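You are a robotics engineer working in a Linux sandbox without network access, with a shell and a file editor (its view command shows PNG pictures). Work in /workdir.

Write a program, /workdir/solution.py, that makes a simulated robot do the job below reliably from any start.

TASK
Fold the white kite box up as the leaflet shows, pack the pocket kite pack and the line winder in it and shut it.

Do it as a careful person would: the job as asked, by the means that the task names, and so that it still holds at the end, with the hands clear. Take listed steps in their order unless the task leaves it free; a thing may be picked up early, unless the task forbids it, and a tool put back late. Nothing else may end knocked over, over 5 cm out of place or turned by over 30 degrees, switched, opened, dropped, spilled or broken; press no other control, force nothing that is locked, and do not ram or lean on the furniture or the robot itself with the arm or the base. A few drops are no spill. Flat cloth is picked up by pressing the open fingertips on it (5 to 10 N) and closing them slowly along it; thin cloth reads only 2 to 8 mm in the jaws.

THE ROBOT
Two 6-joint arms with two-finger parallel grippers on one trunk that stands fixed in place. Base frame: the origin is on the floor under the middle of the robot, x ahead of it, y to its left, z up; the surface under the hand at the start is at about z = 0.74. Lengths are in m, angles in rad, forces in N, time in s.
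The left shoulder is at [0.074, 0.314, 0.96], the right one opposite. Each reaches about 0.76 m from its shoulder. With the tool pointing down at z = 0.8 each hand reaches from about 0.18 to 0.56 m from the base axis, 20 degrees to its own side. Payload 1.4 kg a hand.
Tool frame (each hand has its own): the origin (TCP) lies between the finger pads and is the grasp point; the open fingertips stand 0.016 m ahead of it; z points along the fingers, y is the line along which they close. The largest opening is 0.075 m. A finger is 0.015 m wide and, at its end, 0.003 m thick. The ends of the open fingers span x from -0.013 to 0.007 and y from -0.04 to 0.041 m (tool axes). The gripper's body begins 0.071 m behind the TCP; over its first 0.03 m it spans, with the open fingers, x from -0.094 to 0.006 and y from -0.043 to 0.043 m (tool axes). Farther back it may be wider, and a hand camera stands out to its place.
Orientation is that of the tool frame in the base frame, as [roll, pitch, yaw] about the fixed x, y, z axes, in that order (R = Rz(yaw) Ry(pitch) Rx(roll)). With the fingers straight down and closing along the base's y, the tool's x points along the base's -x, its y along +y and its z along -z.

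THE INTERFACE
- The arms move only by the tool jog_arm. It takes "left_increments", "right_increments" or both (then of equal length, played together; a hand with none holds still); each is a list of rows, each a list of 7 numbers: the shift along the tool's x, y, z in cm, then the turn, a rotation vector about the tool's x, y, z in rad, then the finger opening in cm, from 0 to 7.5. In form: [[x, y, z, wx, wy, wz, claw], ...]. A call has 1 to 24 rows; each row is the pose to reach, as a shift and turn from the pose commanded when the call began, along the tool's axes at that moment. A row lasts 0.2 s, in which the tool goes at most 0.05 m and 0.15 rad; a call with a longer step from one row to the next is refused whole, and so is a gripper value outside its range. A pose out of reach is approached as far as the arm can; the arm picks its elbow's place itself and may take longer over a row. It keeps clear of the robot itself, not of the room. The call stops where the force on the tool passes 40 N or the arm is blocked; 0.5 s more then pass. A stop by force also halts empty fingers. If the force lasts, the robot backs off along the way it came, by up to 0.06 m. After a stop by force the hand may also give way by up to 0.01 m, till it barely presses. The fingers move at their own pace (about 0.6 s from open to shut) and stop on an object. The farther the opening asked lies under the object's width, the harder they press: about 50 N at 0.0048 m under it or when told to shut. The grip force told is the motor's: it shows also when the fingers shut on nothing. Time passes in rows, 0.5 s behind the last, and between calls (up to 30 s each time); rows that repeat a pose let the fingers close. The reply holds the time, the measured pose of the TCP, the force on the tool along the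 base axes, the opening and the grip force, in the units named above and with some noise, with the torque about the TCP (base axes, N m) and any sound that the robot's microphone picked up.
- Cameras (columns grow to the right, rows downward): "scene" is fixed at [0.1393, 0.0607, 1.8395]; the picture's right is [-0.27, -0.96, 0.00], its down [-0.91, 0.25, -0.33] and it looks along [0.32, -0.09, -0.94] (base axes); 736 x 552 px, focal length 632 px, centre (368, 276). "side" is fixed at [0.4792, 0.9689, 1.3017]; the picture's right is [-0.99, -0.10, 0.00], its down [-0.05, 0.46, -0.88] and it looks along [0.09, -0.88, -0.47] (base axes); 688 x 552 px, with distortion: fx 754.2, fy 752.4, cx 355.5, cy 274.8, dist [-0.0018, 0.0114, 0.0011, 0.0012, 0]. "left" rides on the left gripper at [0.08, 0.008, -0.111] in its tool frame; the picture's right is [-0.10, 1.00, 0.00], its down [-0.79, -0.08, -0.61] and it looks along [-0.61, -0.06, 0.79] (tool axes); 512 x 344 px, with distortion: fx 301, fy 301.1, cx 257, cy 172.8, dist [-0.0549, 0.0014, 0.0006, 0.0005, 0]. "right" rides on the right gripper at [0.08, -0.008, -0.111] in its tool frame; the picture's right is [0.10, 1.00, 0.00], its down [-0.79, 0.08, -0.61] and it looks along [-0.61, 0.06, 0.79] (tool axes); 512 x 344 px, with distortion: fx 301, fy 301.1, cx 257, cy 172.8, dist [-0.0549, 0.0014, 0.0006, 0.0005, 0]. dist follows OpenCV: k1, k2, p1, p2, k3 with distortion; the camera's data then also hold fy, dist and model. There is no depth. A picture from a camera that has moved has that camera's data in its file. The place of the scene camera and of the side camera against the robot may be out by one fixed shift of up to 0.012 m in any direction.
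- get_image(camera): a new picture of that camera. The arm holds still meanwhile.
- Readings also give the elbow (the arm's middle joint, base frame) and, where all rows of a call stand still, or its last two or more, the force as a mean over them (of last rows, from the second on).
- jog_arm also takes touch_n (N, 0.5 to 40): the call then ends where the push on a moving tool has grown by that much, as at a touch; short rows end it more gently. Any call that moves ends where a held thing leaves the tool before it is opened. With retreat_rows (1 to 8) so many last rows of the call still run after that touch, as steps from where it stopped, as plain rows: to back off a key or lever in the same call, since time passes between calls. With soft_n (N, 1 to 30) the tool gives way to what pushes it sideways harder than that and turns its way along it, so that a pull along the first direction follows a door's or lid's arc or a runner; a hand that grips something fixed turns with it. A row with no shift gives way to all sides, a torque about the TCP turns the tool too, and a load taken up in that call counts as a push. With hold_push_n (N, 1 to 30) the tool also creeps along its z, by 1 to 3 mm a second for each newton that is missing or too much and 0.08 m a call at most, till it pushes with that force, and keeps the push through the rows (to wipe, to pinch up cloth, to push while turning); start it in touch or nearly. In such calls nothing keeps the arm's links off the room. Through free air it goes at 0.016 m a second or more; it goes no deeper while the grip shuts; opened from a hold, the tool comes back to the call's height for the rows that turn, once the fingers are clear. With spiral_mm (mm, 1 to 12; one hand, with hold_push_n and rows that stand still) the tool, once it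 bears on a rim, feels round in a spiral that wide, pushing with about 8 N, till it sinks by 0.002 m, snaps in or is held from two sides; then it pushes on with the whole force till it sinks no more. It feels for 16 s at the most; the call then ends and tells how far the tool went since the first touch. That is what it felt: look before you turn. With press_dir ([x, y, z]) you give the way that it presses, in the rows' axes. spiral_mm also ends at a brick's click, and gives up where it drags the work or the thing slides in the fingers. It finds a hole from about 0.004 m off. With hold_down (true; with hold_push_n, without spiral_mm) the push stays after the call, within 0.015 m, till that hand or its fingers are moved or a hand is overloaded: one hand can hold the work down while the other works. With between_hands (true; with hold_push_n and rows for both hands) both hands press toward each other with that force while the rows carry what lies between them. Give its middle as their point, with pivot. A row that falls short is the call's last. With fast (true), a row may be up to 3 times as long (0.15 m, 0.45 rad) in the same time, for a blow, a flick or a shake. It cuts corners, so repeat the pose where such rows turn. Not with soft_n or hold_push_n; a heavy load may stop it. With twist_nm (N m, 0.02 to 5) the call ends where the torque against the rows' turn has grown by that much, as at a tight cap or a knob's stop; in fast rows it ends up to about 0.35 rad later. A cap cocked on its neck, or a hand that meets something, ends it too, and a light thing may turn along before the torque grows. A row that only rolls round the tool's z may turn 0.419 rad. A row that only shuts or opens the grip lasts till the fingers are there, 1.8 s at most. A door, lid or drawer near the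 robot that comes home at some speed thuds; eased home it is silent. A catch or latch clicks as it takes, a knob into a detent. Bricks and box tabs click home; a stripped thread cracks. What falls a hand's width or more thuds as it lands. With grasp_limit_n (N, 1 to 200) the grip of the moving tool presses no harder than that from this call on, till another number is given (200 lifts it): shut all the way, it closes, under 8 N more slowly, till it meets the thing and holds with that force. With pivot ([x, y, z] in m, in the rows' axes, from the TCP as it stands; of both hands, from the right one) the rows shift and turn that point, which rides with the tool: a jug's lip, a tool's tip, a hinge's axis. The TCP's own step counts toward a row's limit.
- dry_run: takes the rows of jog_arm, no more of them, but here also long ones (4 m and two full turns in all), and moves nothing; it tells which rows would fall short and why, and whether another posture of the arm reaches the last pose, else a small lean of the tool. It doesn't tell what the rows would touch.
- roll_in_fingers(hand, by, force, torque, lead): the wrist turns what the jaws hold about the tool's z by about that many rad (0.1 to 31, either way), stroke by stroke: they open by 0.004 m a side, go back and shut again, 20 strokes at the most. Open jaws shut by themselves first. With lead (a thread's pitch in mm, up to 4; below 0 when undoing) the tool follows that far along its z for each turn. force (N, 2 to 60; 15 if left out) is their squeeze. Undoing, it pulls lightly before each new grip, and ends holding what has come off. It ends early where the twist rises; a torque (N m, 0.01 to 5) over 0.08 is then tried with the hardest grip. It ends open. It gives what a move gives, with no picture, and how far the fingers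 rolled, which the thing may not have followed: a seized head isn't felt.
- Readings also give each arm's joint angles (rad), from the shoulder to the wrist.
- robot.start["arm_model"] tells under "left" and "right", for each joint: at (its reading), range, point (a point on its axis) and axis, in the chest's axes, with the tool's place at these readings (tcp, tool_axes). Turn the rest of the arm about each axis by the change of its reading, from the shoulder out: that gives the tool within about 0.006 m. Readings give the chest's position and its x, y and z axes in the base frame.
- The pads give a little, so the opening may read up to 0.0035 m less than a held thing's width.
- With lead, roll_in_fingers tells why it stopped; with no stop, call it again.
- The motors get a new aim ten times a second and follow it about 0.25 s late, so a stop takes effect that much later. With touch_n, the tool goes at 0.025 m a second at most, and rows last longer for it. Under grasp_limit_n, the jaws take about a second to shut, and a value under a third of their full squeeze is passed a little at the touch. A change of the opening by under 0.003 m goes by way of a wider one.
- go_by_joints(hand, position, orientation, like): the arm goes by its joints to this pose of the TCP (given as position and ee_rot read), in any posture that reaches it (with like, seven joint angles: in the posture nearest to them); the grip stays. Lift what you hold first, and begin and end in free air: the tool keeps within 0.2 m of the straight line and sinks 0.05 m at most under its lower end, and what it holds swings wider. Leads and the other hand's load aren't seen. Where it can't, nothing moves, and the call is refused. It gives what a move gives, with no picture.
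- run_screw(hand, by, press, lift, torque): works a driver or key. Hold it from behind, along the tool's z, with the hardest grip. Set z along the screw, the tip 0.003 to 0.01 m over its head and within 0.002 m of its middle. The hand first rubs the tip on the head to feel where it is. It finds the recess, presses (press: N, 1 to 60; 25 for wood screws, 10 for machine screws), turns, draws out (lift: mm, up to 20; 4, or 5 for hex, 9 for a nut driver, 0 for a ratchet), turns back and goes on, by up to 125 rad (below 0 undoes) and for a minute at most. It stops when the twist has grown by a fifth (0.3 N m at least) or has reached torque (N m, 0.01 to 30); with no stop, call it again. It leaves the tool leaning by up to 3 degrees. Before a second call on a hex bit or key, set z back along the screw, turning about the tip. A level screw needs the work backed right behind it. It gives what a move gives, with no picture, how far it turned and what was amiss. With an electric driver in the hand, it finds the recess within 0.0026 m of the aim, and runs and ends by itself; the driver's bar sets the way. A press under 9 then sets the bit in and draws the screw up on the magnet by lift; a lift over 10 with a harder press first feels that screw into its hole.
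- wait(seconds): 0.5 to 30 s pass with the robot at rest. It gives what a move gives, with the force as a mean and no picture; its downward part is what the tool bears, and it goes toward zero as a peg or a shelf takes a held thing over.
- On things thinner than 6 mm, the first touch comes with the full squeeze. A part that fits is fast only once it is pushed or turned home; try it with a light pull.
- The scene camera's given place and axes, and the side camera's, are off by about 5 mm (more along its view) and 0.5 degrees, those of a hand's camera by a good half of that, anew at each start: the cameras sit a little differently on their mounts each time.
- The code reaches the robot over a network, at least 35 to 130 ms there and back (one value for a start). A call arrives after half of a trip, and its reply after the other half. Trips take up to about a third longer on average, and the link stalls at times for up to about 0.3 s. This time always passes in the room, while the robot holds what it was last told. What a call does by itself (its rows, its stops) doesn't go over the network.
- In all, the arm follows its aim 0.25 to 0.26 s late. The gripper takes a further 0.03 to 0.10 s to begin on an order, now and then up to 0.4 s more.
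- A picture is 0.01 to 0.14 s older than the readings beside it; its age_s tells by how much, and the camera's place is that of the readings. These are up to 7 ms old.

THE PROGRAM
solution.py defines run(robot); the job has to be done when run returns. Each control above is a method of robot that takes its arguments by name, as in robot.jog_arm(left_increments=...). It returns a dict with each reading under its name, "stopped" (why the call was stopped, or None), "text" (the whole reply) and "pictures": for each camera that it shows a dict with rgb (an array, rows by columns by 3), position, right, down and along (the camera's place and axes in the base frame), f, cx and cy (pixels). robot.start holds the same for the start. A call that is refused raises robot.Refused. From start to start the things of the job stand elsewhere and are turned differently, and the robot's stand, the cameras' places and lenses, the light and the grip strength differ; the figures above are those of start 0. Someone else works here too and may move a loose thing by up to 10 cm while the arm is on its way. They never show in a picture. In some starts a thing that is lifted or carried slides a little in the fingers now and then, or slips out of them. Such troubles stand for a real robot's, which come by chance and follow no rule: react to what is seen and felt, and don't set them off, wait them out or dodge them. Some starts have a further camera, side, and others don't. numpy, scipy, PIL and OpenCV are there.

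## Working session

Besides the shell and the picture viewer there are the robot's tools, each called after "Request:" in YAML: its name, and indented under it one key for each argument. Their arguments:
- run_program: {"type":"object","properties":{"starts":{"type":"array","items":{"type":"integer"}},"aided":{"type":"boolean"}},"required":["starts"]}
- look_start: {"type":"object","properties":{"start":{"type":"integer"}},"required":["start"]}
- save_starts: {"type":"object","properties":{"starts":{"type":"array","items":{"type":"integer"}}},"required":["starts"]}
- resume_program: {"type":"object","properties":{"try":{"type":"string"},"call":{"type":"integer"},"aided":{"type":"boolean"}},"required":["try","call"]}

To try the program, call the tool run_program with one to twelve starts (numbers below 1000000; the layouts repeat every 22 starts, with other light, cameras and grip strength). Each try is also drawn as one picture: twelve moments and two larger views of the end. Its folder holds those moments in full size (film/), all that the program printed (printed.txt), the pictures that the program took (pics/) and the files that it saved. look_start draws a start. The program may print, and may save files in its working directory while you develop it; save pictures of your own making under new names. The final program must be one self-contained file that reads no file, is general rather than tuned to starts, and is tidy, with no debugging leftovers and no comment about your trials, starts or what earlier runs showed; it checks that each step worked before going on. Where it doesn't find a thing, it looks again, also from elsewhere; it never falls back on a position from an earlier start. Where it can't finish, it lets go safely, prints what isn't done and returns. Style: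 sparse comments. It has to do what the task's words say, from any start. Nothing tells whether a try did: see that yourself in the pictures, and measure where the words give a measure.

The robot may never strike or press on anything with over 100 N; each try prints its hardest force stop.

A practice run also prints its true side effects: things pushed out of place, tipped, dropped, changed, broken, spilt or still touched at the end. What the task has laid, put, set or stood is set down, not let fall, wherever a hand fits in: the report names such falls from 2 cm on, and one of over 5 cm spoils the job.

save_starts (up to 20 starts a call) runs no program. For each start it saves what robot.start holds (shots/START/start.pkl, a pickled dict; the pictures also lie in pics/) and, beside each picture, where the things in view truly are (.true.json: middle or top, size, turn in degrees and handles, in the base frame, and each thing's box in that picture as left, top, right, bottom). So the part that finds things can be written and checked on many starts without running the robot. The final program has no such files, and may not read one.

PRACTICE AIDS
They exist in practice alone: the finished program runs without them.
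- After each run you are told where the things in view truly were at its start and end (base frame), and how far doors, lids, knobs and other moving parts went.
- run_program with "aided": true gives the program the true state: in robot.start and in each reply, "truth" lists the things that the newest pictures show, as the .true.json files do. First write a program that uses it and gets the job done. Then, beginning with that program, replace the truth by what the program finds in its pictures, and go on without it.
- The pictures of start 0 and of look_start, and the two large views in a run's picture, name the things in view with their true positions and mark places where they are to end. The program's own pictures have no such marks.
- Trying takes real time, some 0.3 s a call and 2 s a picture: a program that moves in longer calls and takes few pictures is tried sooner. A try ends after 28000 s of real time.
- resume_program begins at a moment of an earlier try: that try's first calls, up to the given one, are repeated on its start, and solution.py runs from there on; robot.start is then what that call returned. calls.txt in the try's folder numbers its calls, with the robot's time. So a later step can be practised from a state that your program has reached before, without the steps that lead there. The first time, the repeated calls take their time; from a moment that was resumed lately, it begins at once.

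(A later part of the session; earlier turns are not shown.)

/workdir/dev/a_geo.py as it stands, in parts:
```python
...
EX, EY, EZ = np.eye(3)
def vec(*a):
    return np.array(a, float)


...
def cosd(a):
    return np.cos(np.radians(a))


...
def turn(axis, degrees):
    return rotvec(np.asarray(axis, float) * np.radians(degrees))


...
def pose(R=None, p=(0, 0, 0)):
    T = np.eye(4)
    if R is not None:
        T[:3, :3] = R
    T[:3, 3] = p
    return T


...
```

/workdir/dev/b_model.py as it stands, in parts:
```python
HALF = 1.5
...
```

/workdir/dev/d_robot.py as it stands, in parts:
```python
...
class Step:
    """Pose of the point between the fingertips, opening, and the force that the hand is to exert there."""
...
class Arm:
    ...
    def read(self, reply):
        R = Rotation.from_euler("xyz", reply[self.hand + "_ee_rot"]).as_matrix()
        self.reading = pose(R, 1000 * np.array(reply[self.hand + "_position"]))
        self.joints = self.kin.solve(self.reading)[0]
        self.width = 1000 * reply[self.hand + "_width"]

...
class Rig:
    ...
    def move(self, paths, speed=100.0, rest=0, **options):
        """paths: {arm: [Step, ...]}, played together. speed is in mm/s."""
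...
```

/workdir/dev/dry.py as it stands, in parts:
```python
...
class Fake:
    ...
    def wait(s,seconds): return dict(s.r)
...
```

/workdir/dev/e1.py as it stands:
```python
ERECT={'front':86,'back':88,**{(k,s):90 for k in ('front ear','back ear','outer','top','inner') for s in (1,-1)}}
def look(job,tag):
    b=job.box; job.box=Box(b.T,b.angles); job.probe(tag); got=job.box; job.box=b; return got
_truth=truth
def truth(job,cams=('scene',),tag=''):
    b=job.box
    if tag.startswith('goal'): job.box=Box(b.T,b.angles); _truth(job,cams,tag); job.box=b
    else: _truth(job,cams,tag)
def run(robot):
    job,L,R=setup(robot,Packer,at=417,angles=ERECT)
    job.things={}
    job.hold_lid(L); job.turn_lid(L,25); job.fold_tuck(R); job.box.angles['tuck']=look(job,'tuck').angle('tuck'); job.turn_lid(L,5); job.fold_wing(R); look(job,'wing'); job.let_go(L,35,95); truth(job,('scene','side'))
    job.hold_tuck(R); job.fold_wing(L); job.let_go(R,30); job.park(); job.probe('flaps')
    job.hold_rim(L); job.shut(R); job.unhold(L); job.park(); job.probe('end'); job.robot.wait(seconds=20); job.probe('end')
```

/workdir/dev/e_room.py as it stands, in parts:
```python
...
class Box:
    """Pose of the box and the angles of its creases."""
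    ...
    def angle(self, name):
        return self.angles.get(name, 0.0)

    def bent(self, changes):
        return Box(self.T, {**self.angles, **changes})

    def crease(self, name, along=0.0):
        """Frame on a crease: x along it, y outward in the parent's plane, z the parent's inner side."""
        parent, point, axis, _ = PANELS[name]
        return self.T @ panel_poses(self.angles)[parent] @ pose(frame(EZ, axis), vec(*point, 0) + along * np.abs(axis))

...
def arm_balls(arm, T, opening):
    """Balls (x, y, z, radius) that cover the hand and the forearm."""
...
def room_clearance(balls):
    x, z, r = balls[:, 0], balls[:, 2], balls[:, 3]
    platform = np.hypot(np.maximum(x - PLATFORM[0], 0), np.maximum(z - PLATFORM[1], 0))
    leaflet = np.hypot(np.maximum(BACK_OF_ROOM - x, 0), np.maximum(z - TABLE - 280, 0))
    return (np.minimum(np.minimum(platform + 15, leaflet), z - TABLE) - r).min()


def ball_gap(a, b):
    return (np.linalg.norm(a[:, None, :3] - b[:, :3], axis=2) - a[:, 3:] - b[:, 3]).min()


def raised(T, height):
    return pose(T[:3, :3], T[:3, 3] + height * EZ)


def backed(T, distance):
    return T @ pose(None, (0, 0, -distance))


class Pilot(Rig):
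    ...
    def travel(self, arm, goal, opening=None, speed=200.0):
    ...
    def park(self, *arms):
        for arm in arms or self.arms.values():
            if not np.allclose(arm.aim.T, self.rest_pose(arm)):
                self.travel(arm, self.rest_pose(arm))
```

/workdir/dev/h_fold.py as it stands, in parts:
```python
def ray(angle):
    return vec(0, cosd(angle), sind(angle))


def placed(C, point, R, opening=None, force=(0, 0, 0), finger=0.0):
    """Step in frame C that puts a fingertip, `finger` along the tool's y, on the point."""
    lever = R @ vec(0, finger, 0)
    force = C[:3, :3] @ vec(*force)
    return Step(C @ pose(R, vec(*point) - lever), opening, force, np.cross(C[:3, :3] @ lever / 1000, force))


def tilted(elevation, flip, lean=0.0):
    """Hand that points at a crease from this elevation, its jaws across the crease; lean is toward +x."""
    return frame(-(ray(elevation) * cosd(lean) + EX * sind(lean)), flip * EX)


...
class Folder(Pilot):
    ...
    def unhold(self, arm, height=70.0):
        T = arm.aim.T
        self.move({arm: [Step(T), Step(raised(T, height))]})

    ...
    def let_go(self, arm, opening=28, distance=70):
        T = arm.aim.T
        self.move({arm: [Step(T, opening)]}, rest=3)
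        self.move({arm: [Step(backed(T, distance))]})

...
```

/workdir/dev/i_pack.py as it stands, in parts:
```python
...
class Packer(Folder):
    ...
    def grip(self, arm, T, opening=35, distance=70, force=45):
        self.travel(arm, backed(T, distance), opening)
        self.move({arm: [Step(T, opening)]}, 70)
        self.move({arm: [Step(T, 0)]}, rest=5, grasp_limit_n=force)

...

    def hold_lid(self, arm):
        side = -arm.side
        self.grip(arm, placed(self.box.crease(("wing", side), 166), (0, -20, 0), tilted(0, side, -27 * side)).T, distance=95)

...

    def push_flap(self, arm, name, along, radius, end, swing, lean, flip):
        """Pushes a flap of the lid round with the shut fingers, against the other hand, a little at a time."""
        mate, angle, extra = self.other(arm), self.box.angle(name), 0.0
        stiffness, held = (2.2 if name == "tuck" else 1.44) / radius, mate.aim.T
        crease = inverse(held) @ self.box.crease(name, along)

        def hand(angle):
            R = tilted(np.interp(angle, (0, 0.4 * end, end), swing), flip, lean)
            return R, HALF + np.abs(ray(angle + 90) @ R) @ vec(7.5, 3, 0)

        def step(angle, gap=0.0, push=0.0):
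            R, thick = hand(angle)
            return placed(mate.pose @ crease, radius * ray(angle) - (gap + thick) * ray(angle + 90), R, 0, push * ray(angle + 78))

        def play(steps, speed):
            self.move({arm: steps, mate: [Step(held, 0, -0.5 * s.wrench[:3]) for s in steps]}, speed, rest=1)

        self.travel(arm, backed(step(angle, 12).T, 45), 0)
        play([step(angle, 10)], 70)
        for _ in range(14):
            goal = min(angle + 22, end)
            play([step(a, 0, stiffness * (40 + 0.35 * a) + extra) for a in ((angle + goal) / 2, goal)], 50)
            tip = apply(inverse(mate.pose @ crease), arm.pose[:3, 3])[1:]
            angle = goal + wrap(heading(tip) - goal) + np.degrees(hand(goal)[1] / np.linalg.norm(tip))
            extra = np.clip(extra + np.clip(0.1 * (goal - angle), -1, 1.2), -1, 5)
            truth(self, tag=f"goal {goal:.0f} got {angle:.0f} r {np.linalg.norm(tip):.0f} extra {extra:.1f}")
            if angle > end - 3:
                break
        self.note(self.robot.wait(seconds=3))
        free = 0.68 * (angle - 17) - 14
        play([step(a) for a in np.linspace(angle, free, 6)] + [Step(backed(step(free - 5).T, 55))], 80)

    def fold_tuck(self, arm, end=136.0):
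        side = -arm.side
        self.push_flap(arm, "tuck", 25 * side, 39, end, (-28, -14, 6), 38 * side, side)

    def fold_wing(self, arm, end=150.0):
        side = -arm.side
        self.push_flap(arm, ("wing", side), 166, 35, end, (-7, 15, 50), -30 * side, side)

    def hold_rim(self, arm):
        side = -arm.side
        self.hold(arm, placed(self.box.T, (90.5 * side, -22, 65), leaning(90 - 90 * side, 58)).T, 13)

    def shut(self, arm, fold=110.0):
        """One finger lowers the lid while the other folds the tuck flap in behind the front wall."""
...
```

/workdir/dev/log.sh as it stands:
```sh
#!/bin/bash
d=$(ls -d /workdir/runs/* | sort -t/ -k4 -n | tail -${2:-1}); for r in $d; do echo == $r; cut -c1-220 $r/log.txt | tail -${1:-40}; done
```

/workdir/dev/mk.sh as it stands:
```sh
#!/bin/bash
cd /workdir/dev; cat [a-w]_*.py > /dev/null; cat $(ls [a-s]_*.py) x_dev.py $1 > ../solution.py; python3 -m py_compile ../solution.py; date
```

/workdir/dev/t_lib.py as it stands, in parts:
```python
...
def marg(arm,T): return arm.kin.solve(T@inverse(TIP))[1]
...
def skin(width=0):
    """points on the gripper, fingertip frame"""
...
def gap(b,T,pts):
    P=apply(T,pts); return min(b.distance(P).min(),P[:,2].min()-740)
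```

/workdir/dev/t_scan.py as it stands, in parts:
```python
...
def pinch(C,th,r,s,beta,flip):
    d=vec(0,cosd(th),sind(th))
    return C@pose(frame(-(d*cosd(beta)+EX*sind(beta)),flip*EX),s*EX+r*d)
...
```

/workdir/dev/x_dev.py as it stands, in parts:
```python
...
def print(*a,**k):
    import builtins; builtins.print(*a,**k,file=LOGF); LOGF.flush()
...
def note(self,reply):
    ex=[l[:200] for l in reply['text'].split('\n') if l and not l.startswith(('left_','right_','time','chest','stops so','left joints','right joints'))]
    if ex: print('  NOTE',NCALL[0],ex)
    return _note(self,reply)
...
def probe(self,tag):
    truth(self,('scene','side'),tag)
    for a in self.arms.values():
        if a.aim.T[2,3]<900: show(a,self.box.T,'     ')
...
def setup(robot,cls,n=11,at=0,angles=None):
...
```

```bash
cd /workdir && dev/log.sh 90
```

```text
== /workdir/runs/052_start11
421  [403, 11] -89 front=86 back=87 fe+=90 be+=90 o+=90 t+=82 i+=97 fe-=89 be-=90 o-=90 t-=83 i-=96
430 goal 21 got 5 r 40 extra 1.2 [399, 10] -91 front=84 lid=24 tuck=6
432 goal 27 got 7 r 41 extra 2.4 [400, 10] -91 tuck=10
434 goal 29 got 10 r 41 extra 3.6 [400, 10] -92 tuck=13
436 goal 32 got 17 r 40 extra 4.8 [399, 11] -92 lid=26 tuck=24
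438 goal 39 got 42 r 36 extra 4.5 [400, 10] -93 tuck=55
440 goal 64 got 80 r 47 extra 3.5 [400, 8] -92 tuck=86
442 goal 102 got 122 r 83 extra 2.5 tilt 9 [418, 1] -92 lid=18 tuck=43
444 goal 136 got 162 r 42 extra 1.5 tilt 6 [409, 3] -91 front=86 tuck=11
448 tuck tilt 5 tilt 5 [412, 8] -90 front=84 back=88 tuck=26
      l tip [-63.5  33.  116.5] aim [-65.7  30.8 107.3] F [-0.2 -0.3  0. ] w 2.2
453 goal 22 got 17 r 34 extra 0.5 [403, 12] -91 front=86 lid=5 w+=16
455 goal 39 got 30 r 33 extra 1.4 [398, 12] -92 w+=30
457 goal 52 got 42 r 31 extra 2.4 [394, 11] -92 back=87 w+=47
459 goal 64 got 84 r 46 extra 1.4 [398, 10] -92 w+=90
461 goal 106 got 117 r 48 extra 0.4 [400, 9] -91 w+=118
463 goal 139 got 139 r 46 extra 0.4 [402, 8] -90 w+=142
465 goal 150 got 156 r 41 extra -0.2 [399, 9] -90 w+=158
469 wing tilt 2 tilt 2 [400, 10] -90 w+=91
      l tip [-64.5  60.5 108.9] aim [-64.   60.  110.9] F [0. 0. 0.] w 2.2
      r tip [142.    8.5 134.7] aim [142.3  11.5 137. ] F [0.5 0.5 0.2] w 0.0
473  [401, 11] -90 lid=9
480 goal 22 got 24 r 36 extra -0.2 [399, 10] -89 w-=14
482 goal 46 got 39 r 35 extra 0.5 [397, 10] -89 lid=7 w-=29
484 goal 61 got 65 r 37 extra 0.1 [395, 10] -89 w-=54
486 goal 87 got 89 r 38 extra -0.1 [395, 10] -89 front=84 tuck=28 w-=83
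488 goal 111 got 112 r 38 extra -0.2 [395, 11] -89 w-=112
490 goal 134 got 131 r 36 extra 0.1 [398, 11] -89 w-=138
492 goal 150 got 149 r 34 extra 0.2 [403, 11] -90 lid=9 tuck=26 w-=158
500 flaps [403, 11] -90 front=86 w-=91
508 lid [403, 11] -90 front=84 lid=36
      l tip [-89.2 -23.7  63.5] aim [-90.5 -22.   65. ] F [ -0.3  -0.2 -11.6] w 0.0
      r tip [ 22.  -27.1 128.4] aim [ 15.  -38.2 125.7] F [-2.5 -1.  -2.8] w 74.3
  NOTE 509 ['stopped in row 7 (right hand): the held thing left the tool; the commanded pose is now the measured one']
512 tuck [396, 11] -92 lid=44 tuck=-1
      l tip [-84.8 -16.9  69.5] aim [-89.9 -18.1  65. ] F [  0.1   0.1 -12.7] w 0.0
      r tip [ 10.9 -14.9 117.2] aim [ 15.5 -13.8 111.6] F [ 1.9 -1.9  0.1] w 33.5
515 in [396, 11] -91 lid=64 tuck=-2
      l tip [-86.2 -15.4  68.1] aim [-90.2 -16.6  65. ] F [  0.    0.1 -12.6] w 0.0
      r tip [ 10.6 -28.6  89.8] aim [ 15.5 -26.   84. ] F [-0.7  1.5 -4. ] w 33.8
518 down [395, 10] -92 lid=72 tuck=-51
      l tip [-87.2 -15.8  68. ] aim [-91.  -17.2  65. ] F [ -0.    0.  -12.6] w 0.0
      r tip [ 12.5 -37.8  85.6] aim [ 15.7 -48.   73.8] F [-1.8  1.1 -5.5] w 60.7
521 pressed [395, 10] -92 lid=92 tuck=-74
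      l tip [-87.2 -15.8  67.9] aim [-91.  -17.2  65. ] F [ -0.1   0.  -12.6] w 0.0
      r tip [  9.7 -41.   65.2] aim [ 15.7 -48.5  69.3] F [ 1.3 -1.4 -5.5] w 61.0
528 end [400, -8] -91 lid=50 tuck=-36
531 end [400, -8] -91 
```

```bash
cd /workdir && python3 - <<'EOF'
p='dev/i_pack.py'; s=open(p).read()
s=s.replace('("wing", side), 166), (0, -20, 0), tilted(0, side, -27 * side)','("wing", side), 158), (0, -12, 0), tilted(0, side, -22 * side)')
s=s.replace('25 * side, 39, end','25 * side, 36, end')
s=s.replace('np.clip(0.1 * (goal - angle), -1, 1.2), -1, 5)','np.clip(0.1 * (goal - angle), -2, 1.0), -1, 5)')
s=s.replace('push * ray(angle + 78)','push * ray(angle + 86)')
open(p,'w').write(s)
EOF
dev/mk.sh e1.py; python3 dev/dry.py 403 11 -89 | grep -v goal | tail -3
```

```text
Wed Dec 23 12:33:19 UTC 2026
506 end [403, 11] -89 
509 end [403, 11] -89 
 cpu 2.1
```

Request:
resume_program:
  try: "047_start11"
  call: 417
  aided: true

```text
start 11: the program ran to its end; ended at 906 s after 147 calls; force stops 0; side effects: none; picture: runs/053_start11/film.png
truly, at the start (base frame, m): white kite box middle [0.427, 0.127, 0.741], turned -88.0 degrees; pocket kite pack middle [0.482, 0.465, 0.749], turned -140.0 degrees; white kite box inside top [0.431, 0.127, 0.743], turned -88.0 degrees; line winder middle [0.51, -0.203, 0.748], turned 90.0 degrees; white kite box left inner wall middle [0.419, 0.315, 0.741], turned to 0.0 degrees (shut 90.0, open 0.0); white kite box left wall top middle [0.421, 0.282, 0.741], turned to 0.0 degrees (shut 90.0, open 0.0); white kite box left front ear middle [0.338, 0.238, 0.741], turned to -0.0 degrees (shut 90.0, open 0.0); white kite box left outer wall middle [0.422, 0.25, 0.741], turned to -0.0 degrees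 (shut 90.0, open 0.0); white kite box right inner wall middle [0.435, -0.061, 0.741], turned to 0.0 degrees (shut 90.0, open 0.0)
truly, at the end (base frame, m): white kite box middle [0.382, -0.029, 0.741], turned -94.0 degrees; pocket kite pack middle [0.406, -0.021, 0.752], turned 80.0 degrees; white kite box inside top [0.386, -0.029, 0.743], turned -94.0 degrees; line winder middle [0.354, -0.006, 0.751], turned -93.0 degrees; white kite box right lid wing middle [0.401, -0.112, 0.852], turned to 90.8 degrees (shut 90.0, open 0.0); white kite box right wall top middle [0.376, -0.119, 0.801], turned to 82.7 degrees (shut 90.0, open 0.0); white kite box right front ear middle [0.342, -0.117, 0.772], turned to 89.5 degrees (shut 90.0, open 0.0); white kite box right outer wall middle [0.376, -0.122, 0.771], turned to 89.6 degrees (shut 90.0, open 0.0); white kite box right inner wall middle [0.376, -0.115, 0.772], turned to 96.5 degrees (shut 90.0, open 0.0); white kite box left lid wing middle [0.413, 0.055, 0.852], turned to 79.6 degrees (shut 90.0, open 0.0); white kite box tuck flap middle [0.393, -0.03, 0.911], turned to 74.4 degrees (shut 90.0, open 0.0); white kite box left wall top middle [0.389, 0.061, 0.8], turned to 93.1 degrees (shut 90.0, open 0.0); white kite box left front ear middle [0.355, 0.063, 0.772], turned to 89.5 degrees (shut 90.0, open 0.0); white kite box left outer wall middle [0.389, 0.064, 0.771], turned to 89.5 degrees (shut 90.0, open 0.0); white kite box lid middle [0.428, -0.032, 0.855], turned to 9.3 degrees (shut 90.0, open 0.0); white kite box left inner wall middle [0.389, 0.057, 0.771], turned to 86.2 degrees (shut 90.0, open 0.0)
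truly, parts that move: white kite box left inner wall turns from 90 (shut) to 0 (open) degrees: 0 at the start, 0 to 95.8 on the way, 86.2 at the end; white kite box left wall top turns from 90 (shut) to 0 (open) degrees: 0 at the start, 0 to 94.2 on the way, 93.1 at the end; white kite box left front ear turns from 90 (shut) to 0 (open) degrees: -0 at the start, -0 to 89.8 on the way, 89.5 at the end; white kite box left outer wall turns from 90 (shut) to 0 (open) degrees: -0 at the start, -0 to 90.3 on the way, 89.5 at the end; white kite box right inner wall turns from 90 (shut) to 0 (open) degrees: 0 at the start, 0 to 96.8 on the way, 96.5 at the end; white kite box left lid wing turns from 90 (shut) to 0 (open) degrees: 0 at the start, -5 to 137.1 on the way, 79.6 at the end; white kite box right lid wing turns from 90 (shut) to 0 (open) degrees: -0.2 at the start, -0.2 to 154.6 on the way, 90.8 at the end; white kite box right wall top turns from 90 (shut) to 0 (open) degrees: 82.5 at the start, 82.5 to 82.7 on the way, 82.7 at the end
```

```bash
cd /workdir && dev/log.sh 90
```

```text
== /workdir/runs/053_start11
421  [403, 11] -89 front=86 back=87 fe+=90 be+=90 o+=90 t+=82 i+=97 fe-=89 be-=90 o-=90 t-=83 i-=96
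430 goal 21 got 6 r 36 extra 1.0 [399, 11] -91 front=84 lid=23 tuck=5
432 goal 28 got 10 r 37 extra 2.0 [399, 10] -92 tuck=8
434 goal 32 got 8 r 36 extra 3.0 [399, 10] -92 lid=25 tuck=10
436 goal 30 got 10 r 36 extra 4.0 [397, 11] -93 back=88 tuck=12 w-=2
438 goal 32 got 10 r 37 extra 5.0 [397, 11] -93 lid=27 tuck=13
440 goal 32 got 13 r 37 extra 5.0 [398, 12] -94 tuck=17
442 goal 35 got 20 r 36 extra 5.0 [398, 12] -94 tuck=26 w-=4
444 goal 42 got 36 r 33 extra 5.0 [398, 12] -94 tuck=48
446 goal 58 got 53 r 30 extra 5.0 [398, 11] -94 tuck=71
448 goal 75 got 70 r 26 extra 5.0 [398, 11] -94 tuck=92
450 goal 92 got 92 r 21 extra 5.0 [396, 9] -92 lid=24 tuck=112
452 goal 114 got 130 r 56 extra 3.4 [402, 8] -90 front=86 back=87 lid=22 tuck=122 w-=-0
454 goal 136 got 140 r 57 extra 3.0 tilt 2 [406, 7] -88 tuck=131 w-=-2
458 tuck tilt 2 tilt 2 [411, 13] -88 front=84 back=89 tuck=61
      l tip [-70.6  40.6 101.7] aim [-67.5  37.1  99.9] F [ 0.8 -0.  -0.1] w 2.3
463 goal 22 got 20 r 35 extra 0.2 [403, 13] -92 front=86 lid=5 w+=14 w-=2
465 goal 42 got 33 r 34 extra 1.0 [398, 12] -92 w+=29
467 goal 55 got 40 r 34 extra 2.0 [395, 12] -93 w+=37
469 goal 62 got 64 r 32 extra 1.8 [393, 13] -93 w+=68 w-=5
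471 goal 86 got 96 r 32 extra 0.8 tilt 2 [392, 10] -92 w+=101
473 goal 118 got 122 r 34 extra 0.4 tilt 2 [393, 10] -91 w+=125 w-=3
475 goal 144 got 138 r 32 extra 1.0 tilt 2 [397, 10] -89 w+=143 w-=1
477 goal 150 got 137 r 32 extra 2.0 tilt 2 [403, 12] -88 w-=-1
479 goal 150 got 140 r 30 extra 3.0 tilt 3 [407, 15] -87 tuck=59 w+=145 w-=-2
481 goal 150 got 145 r 27 extra 3.4 tilt 3 [409, 16] -85 tuck=55 w+=149
483 goal 150 got 152 r 24 extra 3.2 tilt 4 [411, 17] -84 tuck=52 w+=154 w-=-5
487 wing tilt 2 tilt 2 [410, 14] -88 tuck=61 w+=91 w-=-2
      l tip [-71.   58.8 100.6] aim [-66.2  52.5 102.9] F [ 0.2 -0.3  0.2] w 2.3
      r tip [136.6  17.4 133.3] aim [136.8  18.9 135. ] F [0.3 0.3 0.2] w 0.0
491  [412, 15] -89 back=87 lid=10
498 goal 20 got 22 r 34 extra -0.1 [409, 16] -88 back=88 w-=13
500 goal 44 got 35 r 34 extra 0.7 [406, 16] -87 w-=26
502 goal 57 got 55 r 35 extra 1.0 [402, 16] -87 lid=7 w-=45
504 goal 77 got 82 r 37 extra 0.5 [400, 16] -87 tuck=64 w-=79
506 goal 104 got 104 r 36 extra 0.4 [399, 16] -87 front=84 w-=108
508 goal 126 got 123 r 35 extra 0.8 [403, 16] -88 w-=133
510 goal 145 got 121 r 36 extra 1.8 [414, 14] -89 lid=9 tuck=62 w-=135
512 goal 143 got 121 r 36 extra 2.8 [426, 12] -91 
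514 goal 143 got 120 r 38 extra 3.8 [434, 8] -93 lid=11 tuck=60
516 goal 142 got 120 r 39 extra 4.8 [443, 5] -95 w-=137
518 goal 142 got 118 r 40 extra 5.0 [453, 1] -97 w-=136
520 goal 140 got 120 r 41 extra 5.0 [462, -3] -98 
522 goal 142 got 119 r 41 extra 5.0 [468, -7] -100 
524 goal 141 got 120 r 41 extra 5.0 [475, -11] -102 
533 flaps [431, 14] -91 front=86 back=87 tuck=61 w-=80
541 lid [429, 13] -93 front=84 lid=24 tuck=76
      l tip [-88.3 -23.1  64.4] aim [-90.8 -23.2  65. ] F [ -0.5  -0.7 -11.4] w 0.0
      r tip [ 26.2 -11.1 133.7] aim [ 15.2 -35.7 125.7] F [-3.3 -2.6 -3.7] w 74.4
544 tuck [422, 13] -95 back=91 lid=21 tuck=109
      l tip [-87.9 -21.5  64.1] aim [-90.5 -19.4  65. ] F [ -0.1   0.1 -12.1] w 0.0
      r tip [ 24.9   5.3 125.1] aim [ 14.7 -11.4 111.6] F [-0.7 -3.  -0.3] w 51.4
547 in [421, 12] -96 lid=27 tuck=128 t-=94 i-=86
      l tip [-88.8 -22.3  64. ] aim [-91.3 -20.1  65. ] F [ -0.2  -0.  -11.9] w 0.0
      r tip [ 19.1  12.6 121.9] aim [ 14.8 -22.1  84. ] F [-3.  -3.5 -6.5] w 50.2
550 down [419, 13] -97 lid=18 tuck=101
      l tip [-88.2 -22.6  63.9] aim [-90.2 -19.6  65. ] F [  0.1   0.2 -12. ] w 0.0
      r tip [ 16.2  12.3 108. ] aim [ 18.4 -42.8  73.8] F [-3.6 -1.6 -9.3] w 60.7
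553 pressed [419, 13] -97 lid=21 tuck=113
      l tip [-88.2 -22.6  63.9] aim [-90.2 -19.6  65. ] F [  0.1   0.2 -12. ] w 0.0
      r tip [11.9 17.7 95.9] aim [ 18.4 -43.3  69.3] F [ -1.6  -4.6 -12.3] w 60.7
  NOTE 556 ['stopped in row 4 (right hand): the held thing left the tool; the commanded pose is now the measured one']
561 end [382, -29] -94 lid=9 tuck=74
564 end [382, -29] -94 
```

```bash
cd /workdir
cat > /tmp/s1.py <<'EOF'
exec(open('/workdir/dev/t_lib.py').read())
ER={'front':86,'back':87,('wing',1):92,('wing',-1):92,**{(k,s):90 for k in ('front ear','back ear','outer','top','inner') for s in (1,-1)}}
pts=skin(3); res=[]
for x,back,lean,flip in product((385,403,430),(-25,-35,-45,-55),(35,45,55,65),(1,-1)):
    way=[(8,0),(3,35),(back/3,70),(back*2/3,100),(back,136)]
    bs=[Box(pose(turn(EZ,-90),(x,0,740)),{**ER,'lid':l,'tuck':a}) for l,a in way]
    Ts=[placed(b.crease('tuck',50),28*ray(a),tilted(a,flip,lean)).T for b,(l,a) in zip(bs,way)]
    ms=[round(marg(R,T),2) for T in [backed(Ts[0],50)]+Ts]
    g=min(int(gap(b,T,pts[pts[:,2]<-40])) for T,b in zip(Ts,bs))
    res.append((min(ms),x,back,lean,flip,ms,g,int(min(room_clearance(arm_balls(R,T,0)) for T in Ts))))
for r in sorted(res)[::-1][:30]: print(r)
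EOF
python3 /tmp/s1.py | sed 's/np.float64//g; s/[()]//g'
```

```text
0.28, 430, -55, 35, 1, [0.39, 0.57, 0.93, 0.83, 0.74, 0.28], 0, 96
0.27, 430, -55, 65, 1, [0.43, 0.48, 0.61, 0.64, 0.65, 0.27], 0, 64
0.25, 430, -55, 55, 1, [0.62, 0.66, 0.83, 0.78, 0.7, 0.25], -1, 91
0.25, 430, -55, 45, 1, [0.53, 0.72, 0.9, 0.8, 0.71, 0.25], 0, 94
0.2, 403, -55, 35, 1, [0.46, 0.64, 0.96, 0.85, 0.75, 0.2], 0, 95
0.19, 430, -55, 45, -1, [0.3, 0.19, 0.24, 0.3, 0.35, 0.35], 0, 81
0.18, 430, -45, 55, -1, [0.34, 0.18, 0.25, 0.32, 0.39, 0.2], 0, 86
0.18, 430, -55, 55, -1, [0.34, 0.18, 0.25, 0.31, 0.36, 0.41], 0, 76
0.18, 430, -55, 35, -1, [0.25, 0.18, 0.21, 0.28, 0.34, 0.31], 0, 85
0.18, 403, -55, 65, 1, [0.44, 0.49, 0.63, 0.66, 0.65, 0.18], 0, 87
0.17, 403, -55, 55, -1, [0.33, 0.17, 0.23, 0.3, 0.35, 0.32], 0, 76
0.17, 403, -55, 45, 1, [0.6, 0.79, 0.9, 0.79, 0.73, 0.17], 0, 94
0.17, 403, -55, 45, -1, [0.29, 0.17, 0.22, 0.29, 0.35, 0.27], 0, 81
0.16, 403, -55, 55, 1, [0.63, 0.67, 0.84, 0.77, 0.71, 0.16], -1, 91
0.16, 403, -55, 35, -1, [0.24, 0.16, 0.19, 0.26, 0.33, 0.23], 0, 85
0.16, 385, -55, 45, -1, [0.28, 0.16, 0.21, 0.28, 0.34, 0.21], 0, 81
0.16, 385, -55, 35, 1, [0.5, 0.68, 0.92, 0.78, 0.69, 0.16], 0, 82
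0.15, 385, -55, 55, -1, [0.32, 0.15, 0.22, 0.29, 0.35, 0.27], 0, 76
0.14, 430, -45, 65, -1, [0.37, 0.14, 0.22, 0.31, 0.38, 0.29], 1, 85
0.14, 430, -55, 65, -1, [0.37, 0.14, 0.22, 0.29, 0.35, 0.43], 1, 69
0.14, 385, -55, 35, -1, [0.22, 0.14, 0.18, 0.25, 0.32, 0.17], 0, 85
0.12, 430, -45, 45, -1, [0.3, 0.19, 0.24, 0.31, 0.38, 0.12], 0, 87
0.12, 385, -55, 65, 1, [0.44, 0.5, 0.64, 0.67, 0.6, 0.12], 0, 87
0.12, 385, -55, 45, 1, [0.64, 0.83, 0.83, 0.73, 0.66, 0.12], 0, 91
0.11, 403, -45, 65, -1, [0.36, 0.11, 0.21, 0.3, 0.37, 0.2], 1, 85
0.11, 403, -45, 55, -1, [0.33, 0.17, 0.23, 0.31, 0.38, 0.11], 0, 86
0.11, 403, -55, 65, -1, [0.36, 0.11, 0.21, 0.28, 0.34, 0.39], 1, 72
0.11, 385, -55, 55, 1, [0.63, 0.68, 0.77, 0.7, 0.67, 0.11], -1, 91
0.1, 430, -35, 65, -1, [0.37, 0.14, 0.22, 0.32, 0.41, 0.1], 1, 87
0.1, 385, -45, 65, -1, [0.35, 0.1, 0.2, 0.29, 0.37, 0.14], 1, 85
```

```bash
cd /workdir && cat > /tmp/s1.py <<'EOF'
exec(open('/workdir/dev/t_lib.py').read())
ER={'front':86,'back':87,**{(k,s):90 for k in ('front ear','back ear','outer','top','inner') for s in (1,-1)}}
pts=skin(0)
def flap(b,name,along,end,swing,lean,flip):
    C=b.crease(name,along)
    def step(angle, radius=35.0, gap=0.0, push=0.0):
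        R_, ahead = tilted(np.interp(angle, (0, 0.4 * end, end), swing), flip, lean), ray(angle + 90)
        gap += HALF + np.abs(ahead @ R_) @ vec(7.5, 3, 0)
        return placed(C, radius * ray(angle) - gap * ahead, R_, 0, push * ahead)
    return [backed(step(0,35,12).T,45)]+[step(a).T for a in np.linspace(0,end,6)]
for x,y in ((403,0),(420,20),(420,-20)):
  b=Box(pose(turn(EZ,-90),(x,y,740)),ER)
  for u,lean in ((30,38),(45,45)):
    H=placed(b.crease('tuck',-u),26*ray(0),tilted(0,-1,-lean)).T
    print(x,y,u,lean,'holder',round(marg(L,H),2),round(marg(L,backed(H,60)),2))
    for ln,swing in ((30,(-7,15,50)),(30,(-7,20,65)),(38,(-10,20,65))):
        Ts=flap(b,('wing',1),166,158,swing,-ln,1)
        print('   ',ln,swing,[round(marg(R,T),2) for T in Ts],[int(gap(b.bent({('wing',1):a}),T,pts[pts[:,2]<-20])) for T,a in zip(Ts[1:],np.linspace(0,158,6))],[int(ball_gap(arm_balls(R,T,0),arm_balls(L,H,0))) for T in Ts])
b=Box(pose(turn(EZ,-90),(410,0,740)),{**ER,('wing',1):92,('wing',-1):92})
for lean in (30,38,45):
    way=[(5,0),(0,45),(-25,90),(-45,120),(-55,135)]
    bs=[b.bent({'lid':l,'tuck':a}) for l,a in way]
    Ts=[placed(b.crease('tuck',30),28*ray(a),tilted(a,1,lean)).T for b,(l,a) in zip(bs,way)]
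    print(lean,[round(marg(R,T),2) for T in Ts],[int(gap(b,T,pts[pts[:,2]<-40])) for T,b in zip(Ts,bs)])
EOF
python3 /tmp/s1.py | sed 's/np.float64//g; s/[()]//g'
```

```text
403 0 30 38 holder 0.42 0.18
    30 -7, 15, 50 [0.21, 0.47, 0.52, 0.63, 0.75, 0.7, 0.72] [-1, 2, 6, 9, 11, 10] [194, 165, 163, 154, 138, 117, 94]
    30 -7, 20, 65 [0.21, 0.47, 0.53, 0.7, 0.68, 0.64, 0.72] [-1, 2, 5, 8, 10, 11] [194, 165, 163, 154, 137, 112, 82]
    38 -10, 20, 65 [0.16, 0.43, 0.66, 0.82, 0.81, 0.78, 0.87] [-1, 1, 3, 5, 7, 8] [185, 155, 156, 144, 123, 96, 67]
403 0 45 45 holder 0.54 0.29
    30 -7, 15, 50 [0.21, 0.47, 0.52, 0.63, 0.75, 0.7, 0.72] [-1, 2, 6, 9, 11, 10] [208, 180, 178, 169, 152, 131, 109]
    30 -7, 20, 65 [0.21, 0.47, 0.53, 0.7, 0.68, 0.64, 0.72] [-1, 2, 5, 8, 10, 11] [208, 180, 178, 168, 151, 127, 99]
    38 -10, 20, 65 [0.16, 0.43, 0.66, 0.82, 0.81, 0.78, 0.87] [-1, 1, 3, 5, 7, 8] [203, 172, 171, 161, 142, 115, 85]
420 20 30 38 holder 0.34 0.07
    30 -7, 15, 50 [0.23, 0.48, 0.53, 0.66, 0.85, 0.8, 0.83] [-1, 2, 6, 9, 11, 10] [194, 165, 163, 154, 138, 117, 94]
    30 -7, 20, 65 [0.23, 0.48, 0.55, 0.73, 0.77, 0.75, 0.84] [-1, 2, 5, 8, 10, 11] [194, 165, 163, 154, 137, 112, 82]
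    38 -10, 20, 65 [0.14, 0.42, 0.67, 0.84, 0.91, 0.89, 0.98] [-1, 1, 3, 5, 7, 8] [185, 155, 156, 144, 123, 96, 67]
420 20 45 45 holder 0.45 0.18
    30 -7, 15, 50 [0.23, 0.48, 0.53, 0.66, 0.85, 0.8, 0.83] [-1, 2, 6, 9, 11, 10] [208, 180, 178, 169, 152, 131, 109]
    30 -7, 20, 65 [0.23, 0.48, 0.55, 0.73, 0.77, 0.75, 0.84] [-1, 2, 5, 8, 10, 11] [208, 180, 178, 168, 151, 127, 99]
    38 -10, 20, 65 [0.14, 0.42, 0.67, 0.84, 0.91, 0.89, 0.98] [-1, 1, 3, 5, 7, 8] [203, 172, 171, 161, 142, 115, 85]
420 -20 30 38 holder 0.34 0.07
    30 -7, 15, 50 [0.05, 0.37, 0.5, 0.6, 0.79, 0.74, 0.75] [-1, 2, 6, 9, 11, 10] [194, 165, 163, 154, 138, 117, 94]
    30 -7, 20, 65 [0.05, 0.37, 0.52, 0.66, 0.73, 0.67, 0.74] [-1, 2, 5, 8, 10, 11] [194, 165, 163, 154, 137, 112, 82]
    38 -10, 20, 65 [0.01, 0.31, 0.65, 0.78, 0.86, 0.82, 0.88] [-1, 1, 3, 5, 7, 8] [185, 155, 156, 144, 123, 96, 67]
420 -20 45 45 holder 0.5 0.25
    30 -7, 15, 50 [0.05, 0.37, 0.5, 0.6, 0.79, 0.74, 0.75] [-1, 2, 6, 9, 11, 10] [208, 180, 178, 169, 152, 131, 109]
    30 -7, 20, 65 [0.05, 0.37, 0.52, 0.66, 0.73, 0.67, 0.74] [-1, 2, 5, 8, 10, 11] [208, 180, 178, 168, 151, 127, 99]
    38 -10, 20, 65 [0.01, 0.31, 0.65, 0.78, 0.86, 0.82, 0.88] [-1, 1, 3, 5, 7, 8] [203, 172, 171, 161, 142, 115, 85]
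30 [0.43, 0.97, 0.78, 0.51, 0.32] [7, 7, 7, 7, 7]
38 [0.58, 0.91, 0.74, 0.45, 0.27] [3, 3, 3, 3, -1]
45 [0.7, 0.85, 0.72, 0.41, 0.24] [1, 1, 1, 0, -1]
```

```bash
cd /workdir && python3 - <<'EOF'
p='dev/i_pack.py'; s=open(p).read()
a=s.index('    def hold_lid'); b=s.index('    def push_flap')
s=s[:a]+'''    def on_tuck(self, arm, lid, fold, torque=0.0, pull=0.0):
        side, C = -arm.side, self.box.bent({"lid": lid}).crease("tuck", -34 * arm.side)
        step = placed(C, 25 * ray(fold), tilted(fold, side, 36 * side), 0, -pull * EZ)
        step.wrench[3:] += C[:3, 0] * (torque + 0.025 * pull * cosd(fold))
        return step

    def hold_tuck(self, arm):
        self.grip(arm, self.on_tuck(arm, self.box.angle("lid"), self.box.angle("tuck")).T, 40, 45, 55)

    def fold_tuck(self, arm, end=134.0):
        """Turns the pinched tuck flap over; the lid leans back so that the hand can follow."""
        first, free = self.box.angle("lid"), 0.68 * (end - 17)
        way = np.array([(first, self.box.angle("tuck"), 0, 0), (first, 20, 0.3, 2.5), (0, 50, 0.25, 2.5), (-25, 92, 0.18, 4), (-52, end, 0.2, 3.5)])
        for a, b in zip(way, way[1:]):
            self.move({arm: [self.on_tuck(arm, *row) for row in np.linspace(a, b, 5)[1:]]}, 60, rest=2)
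            self.probe("fold")
        self.note(self.robot.wait(seconds=4))
        self.move({arm: [self.on_tuck(arm, *row) for row in np.linspace(way[-1], (-20, free, 0, 0), 7)[1:]]}, 60)
        self.let_go(arm, 34, 55)

'''+s[b:]
s=s.replace("self.travel(arm, backed(step(angle, 12).T, 45), 0)","self.travel(arm, raised(step(angle, 16).T, 30), 0)")
a=s.index('    def fold_tuck(self, arm, end=136'); b=s.index('    def fold_wing')
s=s[:a]+s[b:]
s=s.replace("def fold_wing(self, arm, end=150.0)","def fold_wing(self, arm, end=154.0)")
s=s.replace("stiffness * (40 + 0.35 * a) + extra","np.interp(a, (0, 35, 70, 150), (2, 4.5, 2.8, 3.8)) + extra")
open(p,'w').write(s)
EOF
cat > dev/e1.py <<'EOF'
ERECT={'front':86,'back':88,**{(k,s):90 for k in ('front ear','back ear','outer','top','inner') for s in (1,-1)}}
_truth=truth
def truth(job,cams=('scene',),tag=''):
    b=job.box
    if tag.startswith(('goal','fold')): job.box=Box(b.T,b.angles); _truth(job,cams,tag); job.box=b
    else: _truth(job,cams,tag)
def run(robot):
    job,L,R=setup(robot,Packer,at=417,angles=ERECT)
    job.things={}
    job.hold_tuck(L); job.fold_wing(R); job.let_go(L,34,45); job.park(); job.probe('wing')
    job.hold_tuck(R); job.fold_wing(L); truth(job,('scene','side'))
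    job.hold_rim(L); job.fold_tuck(R); job.park(R); job.probe('flaps')
    job.shut(R); job.unhold(L); job.park(); job.probe('end'); job.robot.wait(seconds=20); job.probe('end')
EOF
dev/mk.sh e1.py; python3 dev/dry.py 403 11 -89 | grep -v goal | tail -30
```

```text
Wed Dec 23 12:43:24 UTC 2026
421  [403, 11] -89 front=86 back=88 fe+=90 be+=90 o+=90 t+=90 i+=90 fe-=90 be-=90 o-=90 t-=90 i-=90
440 wing [403, 11] -89 
456  [403, 11] -89 
463 fold [403, 11] -89 
466 fold [403, 11] -89 
469 fold [403, 11] -89 
472 fold [403, 11] -89 
480 flaps [403, 11] -89 
485 lid [403, 11] -89 
488 tuck [403, 11] -89 
491 in [403, 11] -89 
494 down [403, 11] -89 
497 pressed [403, 11] -89 
504 end [403, 11] -89 
507 end [403, 11] -89 
 cpu 2.6
```

Request:
resume_program:
  try: "047_start11"
  call: 417
  aided: true

```text
start 11: the program crashed; ended at 736 s after 32 calls; force stops 0; side effects: none; picture: runs/054_start11/film.png
truly, at the start (base frame, m): white kite box middle [0.427, 0.127, 0.741], turned -88.0 degrees; pocket kite pack middle [0.482, 0.465, 0.749], turned -140.0 degrees; white kite box inside top [0.431, 0.127, 0.743], turned -88.0 degrees; line winder middle [0.51, -0.203, 0.748], turned 90.0 degrees; white kite box left inner wall middle [0.419, 0.315, 0.741], turned to 0.0 degrees (shut 90.0, open 0.0); white kite box left wall top middle [0.421, 0.282, 0.741], turned to 0.0 degrees (shut 90.0, open 0.0); white kite box left front ear middle [0.338, 0.238, 0.741], turned to -0.0 degrees (shut 90.0, open 0.0); white kite box left outer wall middle [0.422, 0.25, 0.741], turned to -0.0 degrees (shut 90.0, open 0.0); white kite box right inner wall middle [0.435, -0.061, 0.741], turned to 0.0 degrees (shut 90.0, open 0.0)
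truly, at the end (base frame, m): white kite box middle [0.386, 0.011, 0.741], turned -90.0 degrees; pocket kite pack middle [0.418, 0.014, 0.752], turned 90.0 degrees; white kite box inside top [0.39, 0.011, 0.743], turned -90.0 degrees; line winder middle [0.362, 0.022, 0.751], turned -90.0 degrees; white kite box left lid wing middle [0.45, 0.115, 0.856], turned to 0.0 degrees (shut 90.0, open 0.0); white kite box left wall top middle [0.386, 0.101, 0.801], turned to 83.4 degrees (shut 90.0, open 0.0); white kite box right lid wing middle [0.429, -0.069, 0.858], turned to 94.4 degrees (shut 90.0, open 0.0); white kite box right wall top middle [0.386, -0.079, 0.801], turned to 82.5 degrees (shut 90.0, open 0.0); white kite box left front ear middle [0.352, 0.101, 0.772], turned to 89.4 degrees (shut 90.0, open 0.0); white kite box left outer wall middle [0.386, 0.105, 0.771], turned to 89.5 degrees (shut 90.0, open 0.0); white kite box left inner wall middle [0.386, 0.098, 0.772], turned to 95.8 degrees (shut 90.0, open 0.0); white kite box right front ear middle [0.352, -0.079, 0.772], turned to 89.5 degrees (shut 90.0, open 0.0); white kite box right outer wall middle [0.386, -0.082, 0.771], turned to 89.5 degrees (shut 90.0, open 0.0); white kite box right inner wall middle [0.386, -0.075, 0.772], turned to 96.8 degrees (shut 90.0, open 0.0); white kite box right back ear middle [0.419, -0.079, 0.771], turned to 89.5 degrees (shut 90.0, open 0.0); white kite box tuck flap middle [0.456, 0.011, 0.936], turned to 0.4 degrees (shut 90.0, open 0.0)
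truly, parts that move: white kite box left inner wall turns from 90 (shut) to 0 (open) degrees: 0 at the start, 0 to 95.8 on the way, 95.8 at the end; white kite box left wall top turns from 90 (shut) to 0 (open) degrees: 0 at the start, 0 to 83.4 on the way, 83.4 at the end; white kite box left front ear turns from 90 (shut) to 0 (open) degrees: -0 at the start, -0 to 89.4 on the way, 89.4 at the end; white kite box left outer wall turns from 90 (shut) to 0 (open) degrees: -0 at the start, -0 to 89.5 on the way, 89.5 at the end; white kite box right inner wall turns from 90 (shut) to 0 (open) degrees: 0 at the start, 0 to 96.8 on the way, 96.8 at the end; white kite box left lid wing turns from 90 (shut) to 0 (open) degrees: 0 at the start, 0 to 0 on the way, 0 at the end; white kite box right lid wing turns from 90 (shut) to 0 (open) degrees: -0.2 at the start, -0.2 to 164.2 on the way, 94.4 at the end; white kite box right wall top turns from 90 (shut) to 0 (open) degrees: 82.5 at the start, 82.5 to 82.5 on the way, 82.5 at the end
Traceback (most recent call last):
  File "solution.py", line 1123, in run
    job.hold_tuck(L); job.fold_wing(R); job.let_go(L,34,45); job.park(); job.probe('wing')
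                                                                         ~~~~~~~~~^^^^^^^^
  File "solution.py", line 1082, in probe
    truth(self,('scene','side'),tag)
    ~~~~~^^^^^^^^^^^^^^^^^^^^^^^^^^^
  File "solution.py", line 1119, in truth
    else: _truth(job,cams,tag)
          ~~~~~~^^^^^^^^^^^^^^
  File "solution.py", line 1080, in truth
    print(NCALL[0],tag,fmt(self.box))
                       ~~~^^^^^^^^^^
  File "solution.py", line 1064, in fmt
    return f"{box.T[:2,3].round().astype(int).tolist()} {heading(box.T[:3,0]):.0f} "+' '.join(f'{short(k)}={box.angles[k]:.0f}' for k in ch)
                                                                                     ~~~~~~~~^^^^^^^^^^^^^^^^^^^^^^^^^^^^^^^^^^^^^^^^^^^^^^^
  File "solution.py", line 1064, in <genexpr>
    return f"{box.T[:2,3].round().astype(int).tolist()} {heading(box.T[:3,0]):.0f} "+' '.join(f'{short(k)}={box.angles[k]:.0f}' for k in ch)
                                                                                                            ~~~~~~~~~~^^^
KeyError: 'lid'
```

```bash
cd /workdir && dev/log.sh 90
```

```text
== /workdir/runs/054_start11
421  [403, 11] -89 front=86 back=87 fe+=90 be+=90 o+=90 t+=82 i+=97 fe-=89 be-=90 o-=90 t-=83 i-=96
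429 goal 22 got 25 r 36 extra -0.3 [395, 12] -91 front=84 lid=-2 w+=21
431 goal 47 got 40 r 33 extra 0.4 [390, 13] -91 lid=-4 tuck=2 w+=40
433 goal 62 got 57 r 33 extra 0.9 [381, 14] -92 tuck=4 w+=58
435 goal 79 got 80 r 32 extra 0.7 [381, 14] -91 w+=86
437 goal 102 got 104 r 33 extra 0.5 tilt 2 [381, 14] -91 w+=113
439 goal 126 got 128 r 32 extra 0.3 tilt 3 [380, 13] -91 w+=138
441 goal 150 got 152 r 31 extra 0.2 tilt 4 [380, 12] -90 lid=-2 w+=164
```

```bash
cd /workdir && python3 - <<'EOF'
p='dev/x_dev.py'; s=open(p).read()
s=s.replace("{box.angles[k]:.0f}","{box.angle(k):.0f}")
open(p,'w').write(s)
p='dev/i_pack.py'; s=open(p).read()
s=s.replace('''            self.move({arm: steps, mate: [Step(held, 0, -0.5 * s.wrench[:3]) for s in steps]}, speed, rest=1)''','''            back = [-0.75 * s.wrench[:3] for s in steps]
            self.move({arm: steps, mate: [Step(held, 0, f, np.cross(s.T[:3, 3] - held[:3, 3], f) / 1500) for s, f in zip(steps, back)]},
                      speed, rest=1)''')
open(p,'w').write(s)
EOF
dev/mk.sh e1.py
```

```text
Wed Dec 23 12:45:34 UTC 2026
```

Request:
resume_program:
  try: "047_start11"
  call: 417
  aided: true

```text
start 11: the program ran to its end; ended at 882 s after 109 calls; force stops 0; side effects: none; picture: runs/055_start11/film.png
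truly, at the start (base frame, m): white kite box middle [0.427, 0.127, 0.741], turned -88.0 degrees; pocket kite pack middle [0.482, 0.465, 0.749], turned -140.0 degrees; white kite box inside top [0.431, 0.127, 0.743], turned -88.0 degrees; line winder middle [0.51, -0.203, 0.748], turned 90.0 degrees; white kite box left inner wall middle [0.419, 0.315, 0.741], turned to 0.0 degrees (shut 90.0, open 0.0); white kite box left wall top middle [0.421, 0.282, 0.741], turned to 0.0 degrees (shut 90.0, open 0.0); white kite box left front ear middle [0.338, 0.238, 0.741], turned to -0.0 degrees (shut 90.0, open 0.0); white kite box left outer wall middle [0.422, 0.25, 0.741], turned to -0.0 degrees (shut 90.0, open 0.0); white kite box right inner wall middle [0.435, -0.061, 0.741], turned to 0.0 degrees (shut 90.0, open 0.0)
truly, at the end (base frame, m): white kite box middle [0.316, 0.001, 0.741], turned -86.0 degrees; pocket kite pack middle [0.343, 0.005, 0.752], turned 94.0 degrees; white kite box inside top [0.32, 0.001, 0.743], turned -86.0 degrees; line winder middle [0.289, 0.01, 0.751], turned -86.0 degrees; white kite box right lid wing middle [0.348, -0.078, 0.853], turned to 93.9 degrees (shut 90.0, open 0.0); white kite box right wall top middle [0.322, -0.09, 0.801], turned to 82.9 degrees (shut 90.0, open 0.0); white kite box left lid wing middle [0.338, 0.082, 0.853], turned to 96.0 degrees (shut 90.0, open 0.0); white kite box right outer wall middle [0.322, -0.093, 0.771], turned to 89.6 degrees (shut 90.0, open 0.0); white kite box right inner wall middle [0.322, -0.086, 0.772], turned to 96.3 degrees (shut 90.0, open 0.0); white kite box left wall top middle [0.311, 0.091, 0.801], turned to 83.5 degrees (shut 90.0, open 0.0); white kite box left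 outer wall middle [0.31, 0.094, 0.771], turned to 89.6 degrees (shut 90.0, open 0.0); white kite box left inner wall middle [0.311, 0.087, 0.772], turned to 95.8 degrees (shut 90.0, open 0.0); white kite box left front ear middle [0.276, 0.088, 0.772], turned to 89.5 degrees (shut 90.0, open 0.0); white kite box tuck flap middle [0.332, 0.002, 0.915], turned to 69.0 degrees (shut 90.0, open 0.0); white kite box lid middle [0.364, 0.004, 0.855], turned to 6.3 degrees (shut 90.0, open 0.0); white kite box front wall middle [0.257, -0.003, 0.771], turned to 84.5 degrees (shut 90.0, open 0.0)
truly, parts that move: white kite box left inner wall turns from 90 (shut) to 0 (open) degrees: 0 at the start, 0 to 95.8 on the way, 95.8 at the end; white kite box left wall top turns from 90 (shut) to 0 (open) degrees: 0 at the start, 0 to 83.5 on the way, 83.5 at the end; white kite box left front ear turns from 90 (shut) to 0 (open) degrees: -0 at the start, -0 to 90 on the way, 89.5 at the end; white kite box left outer wall turns from 90 (shut) to 0 (open) degrees: -0 at the start, -0 to 90.4 on the way, 89.6 at the end; white kite box right inner wall turns from 90 (shut) to 0 (open) degrees: 0 at the start, 0 to 96.8 on the way, 96.3 at the end; white kite box left lid wing turns from 90 (shut) to 0 (open) degrees: 0 at the start, 0 to 167.1 on the way, 96 at the end; white kite box right lid wing turns from 90 (shut) to 0 (open) degrees: -0.2 at the start, -0.2 to 163.4 on the way, 93.9 at the end; white kite box right wall top turns from 90 (shut) to 0 (open) degrees: 82.5 at the start, 82.5 to 82.9 on the way, 82.9 at the end
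```

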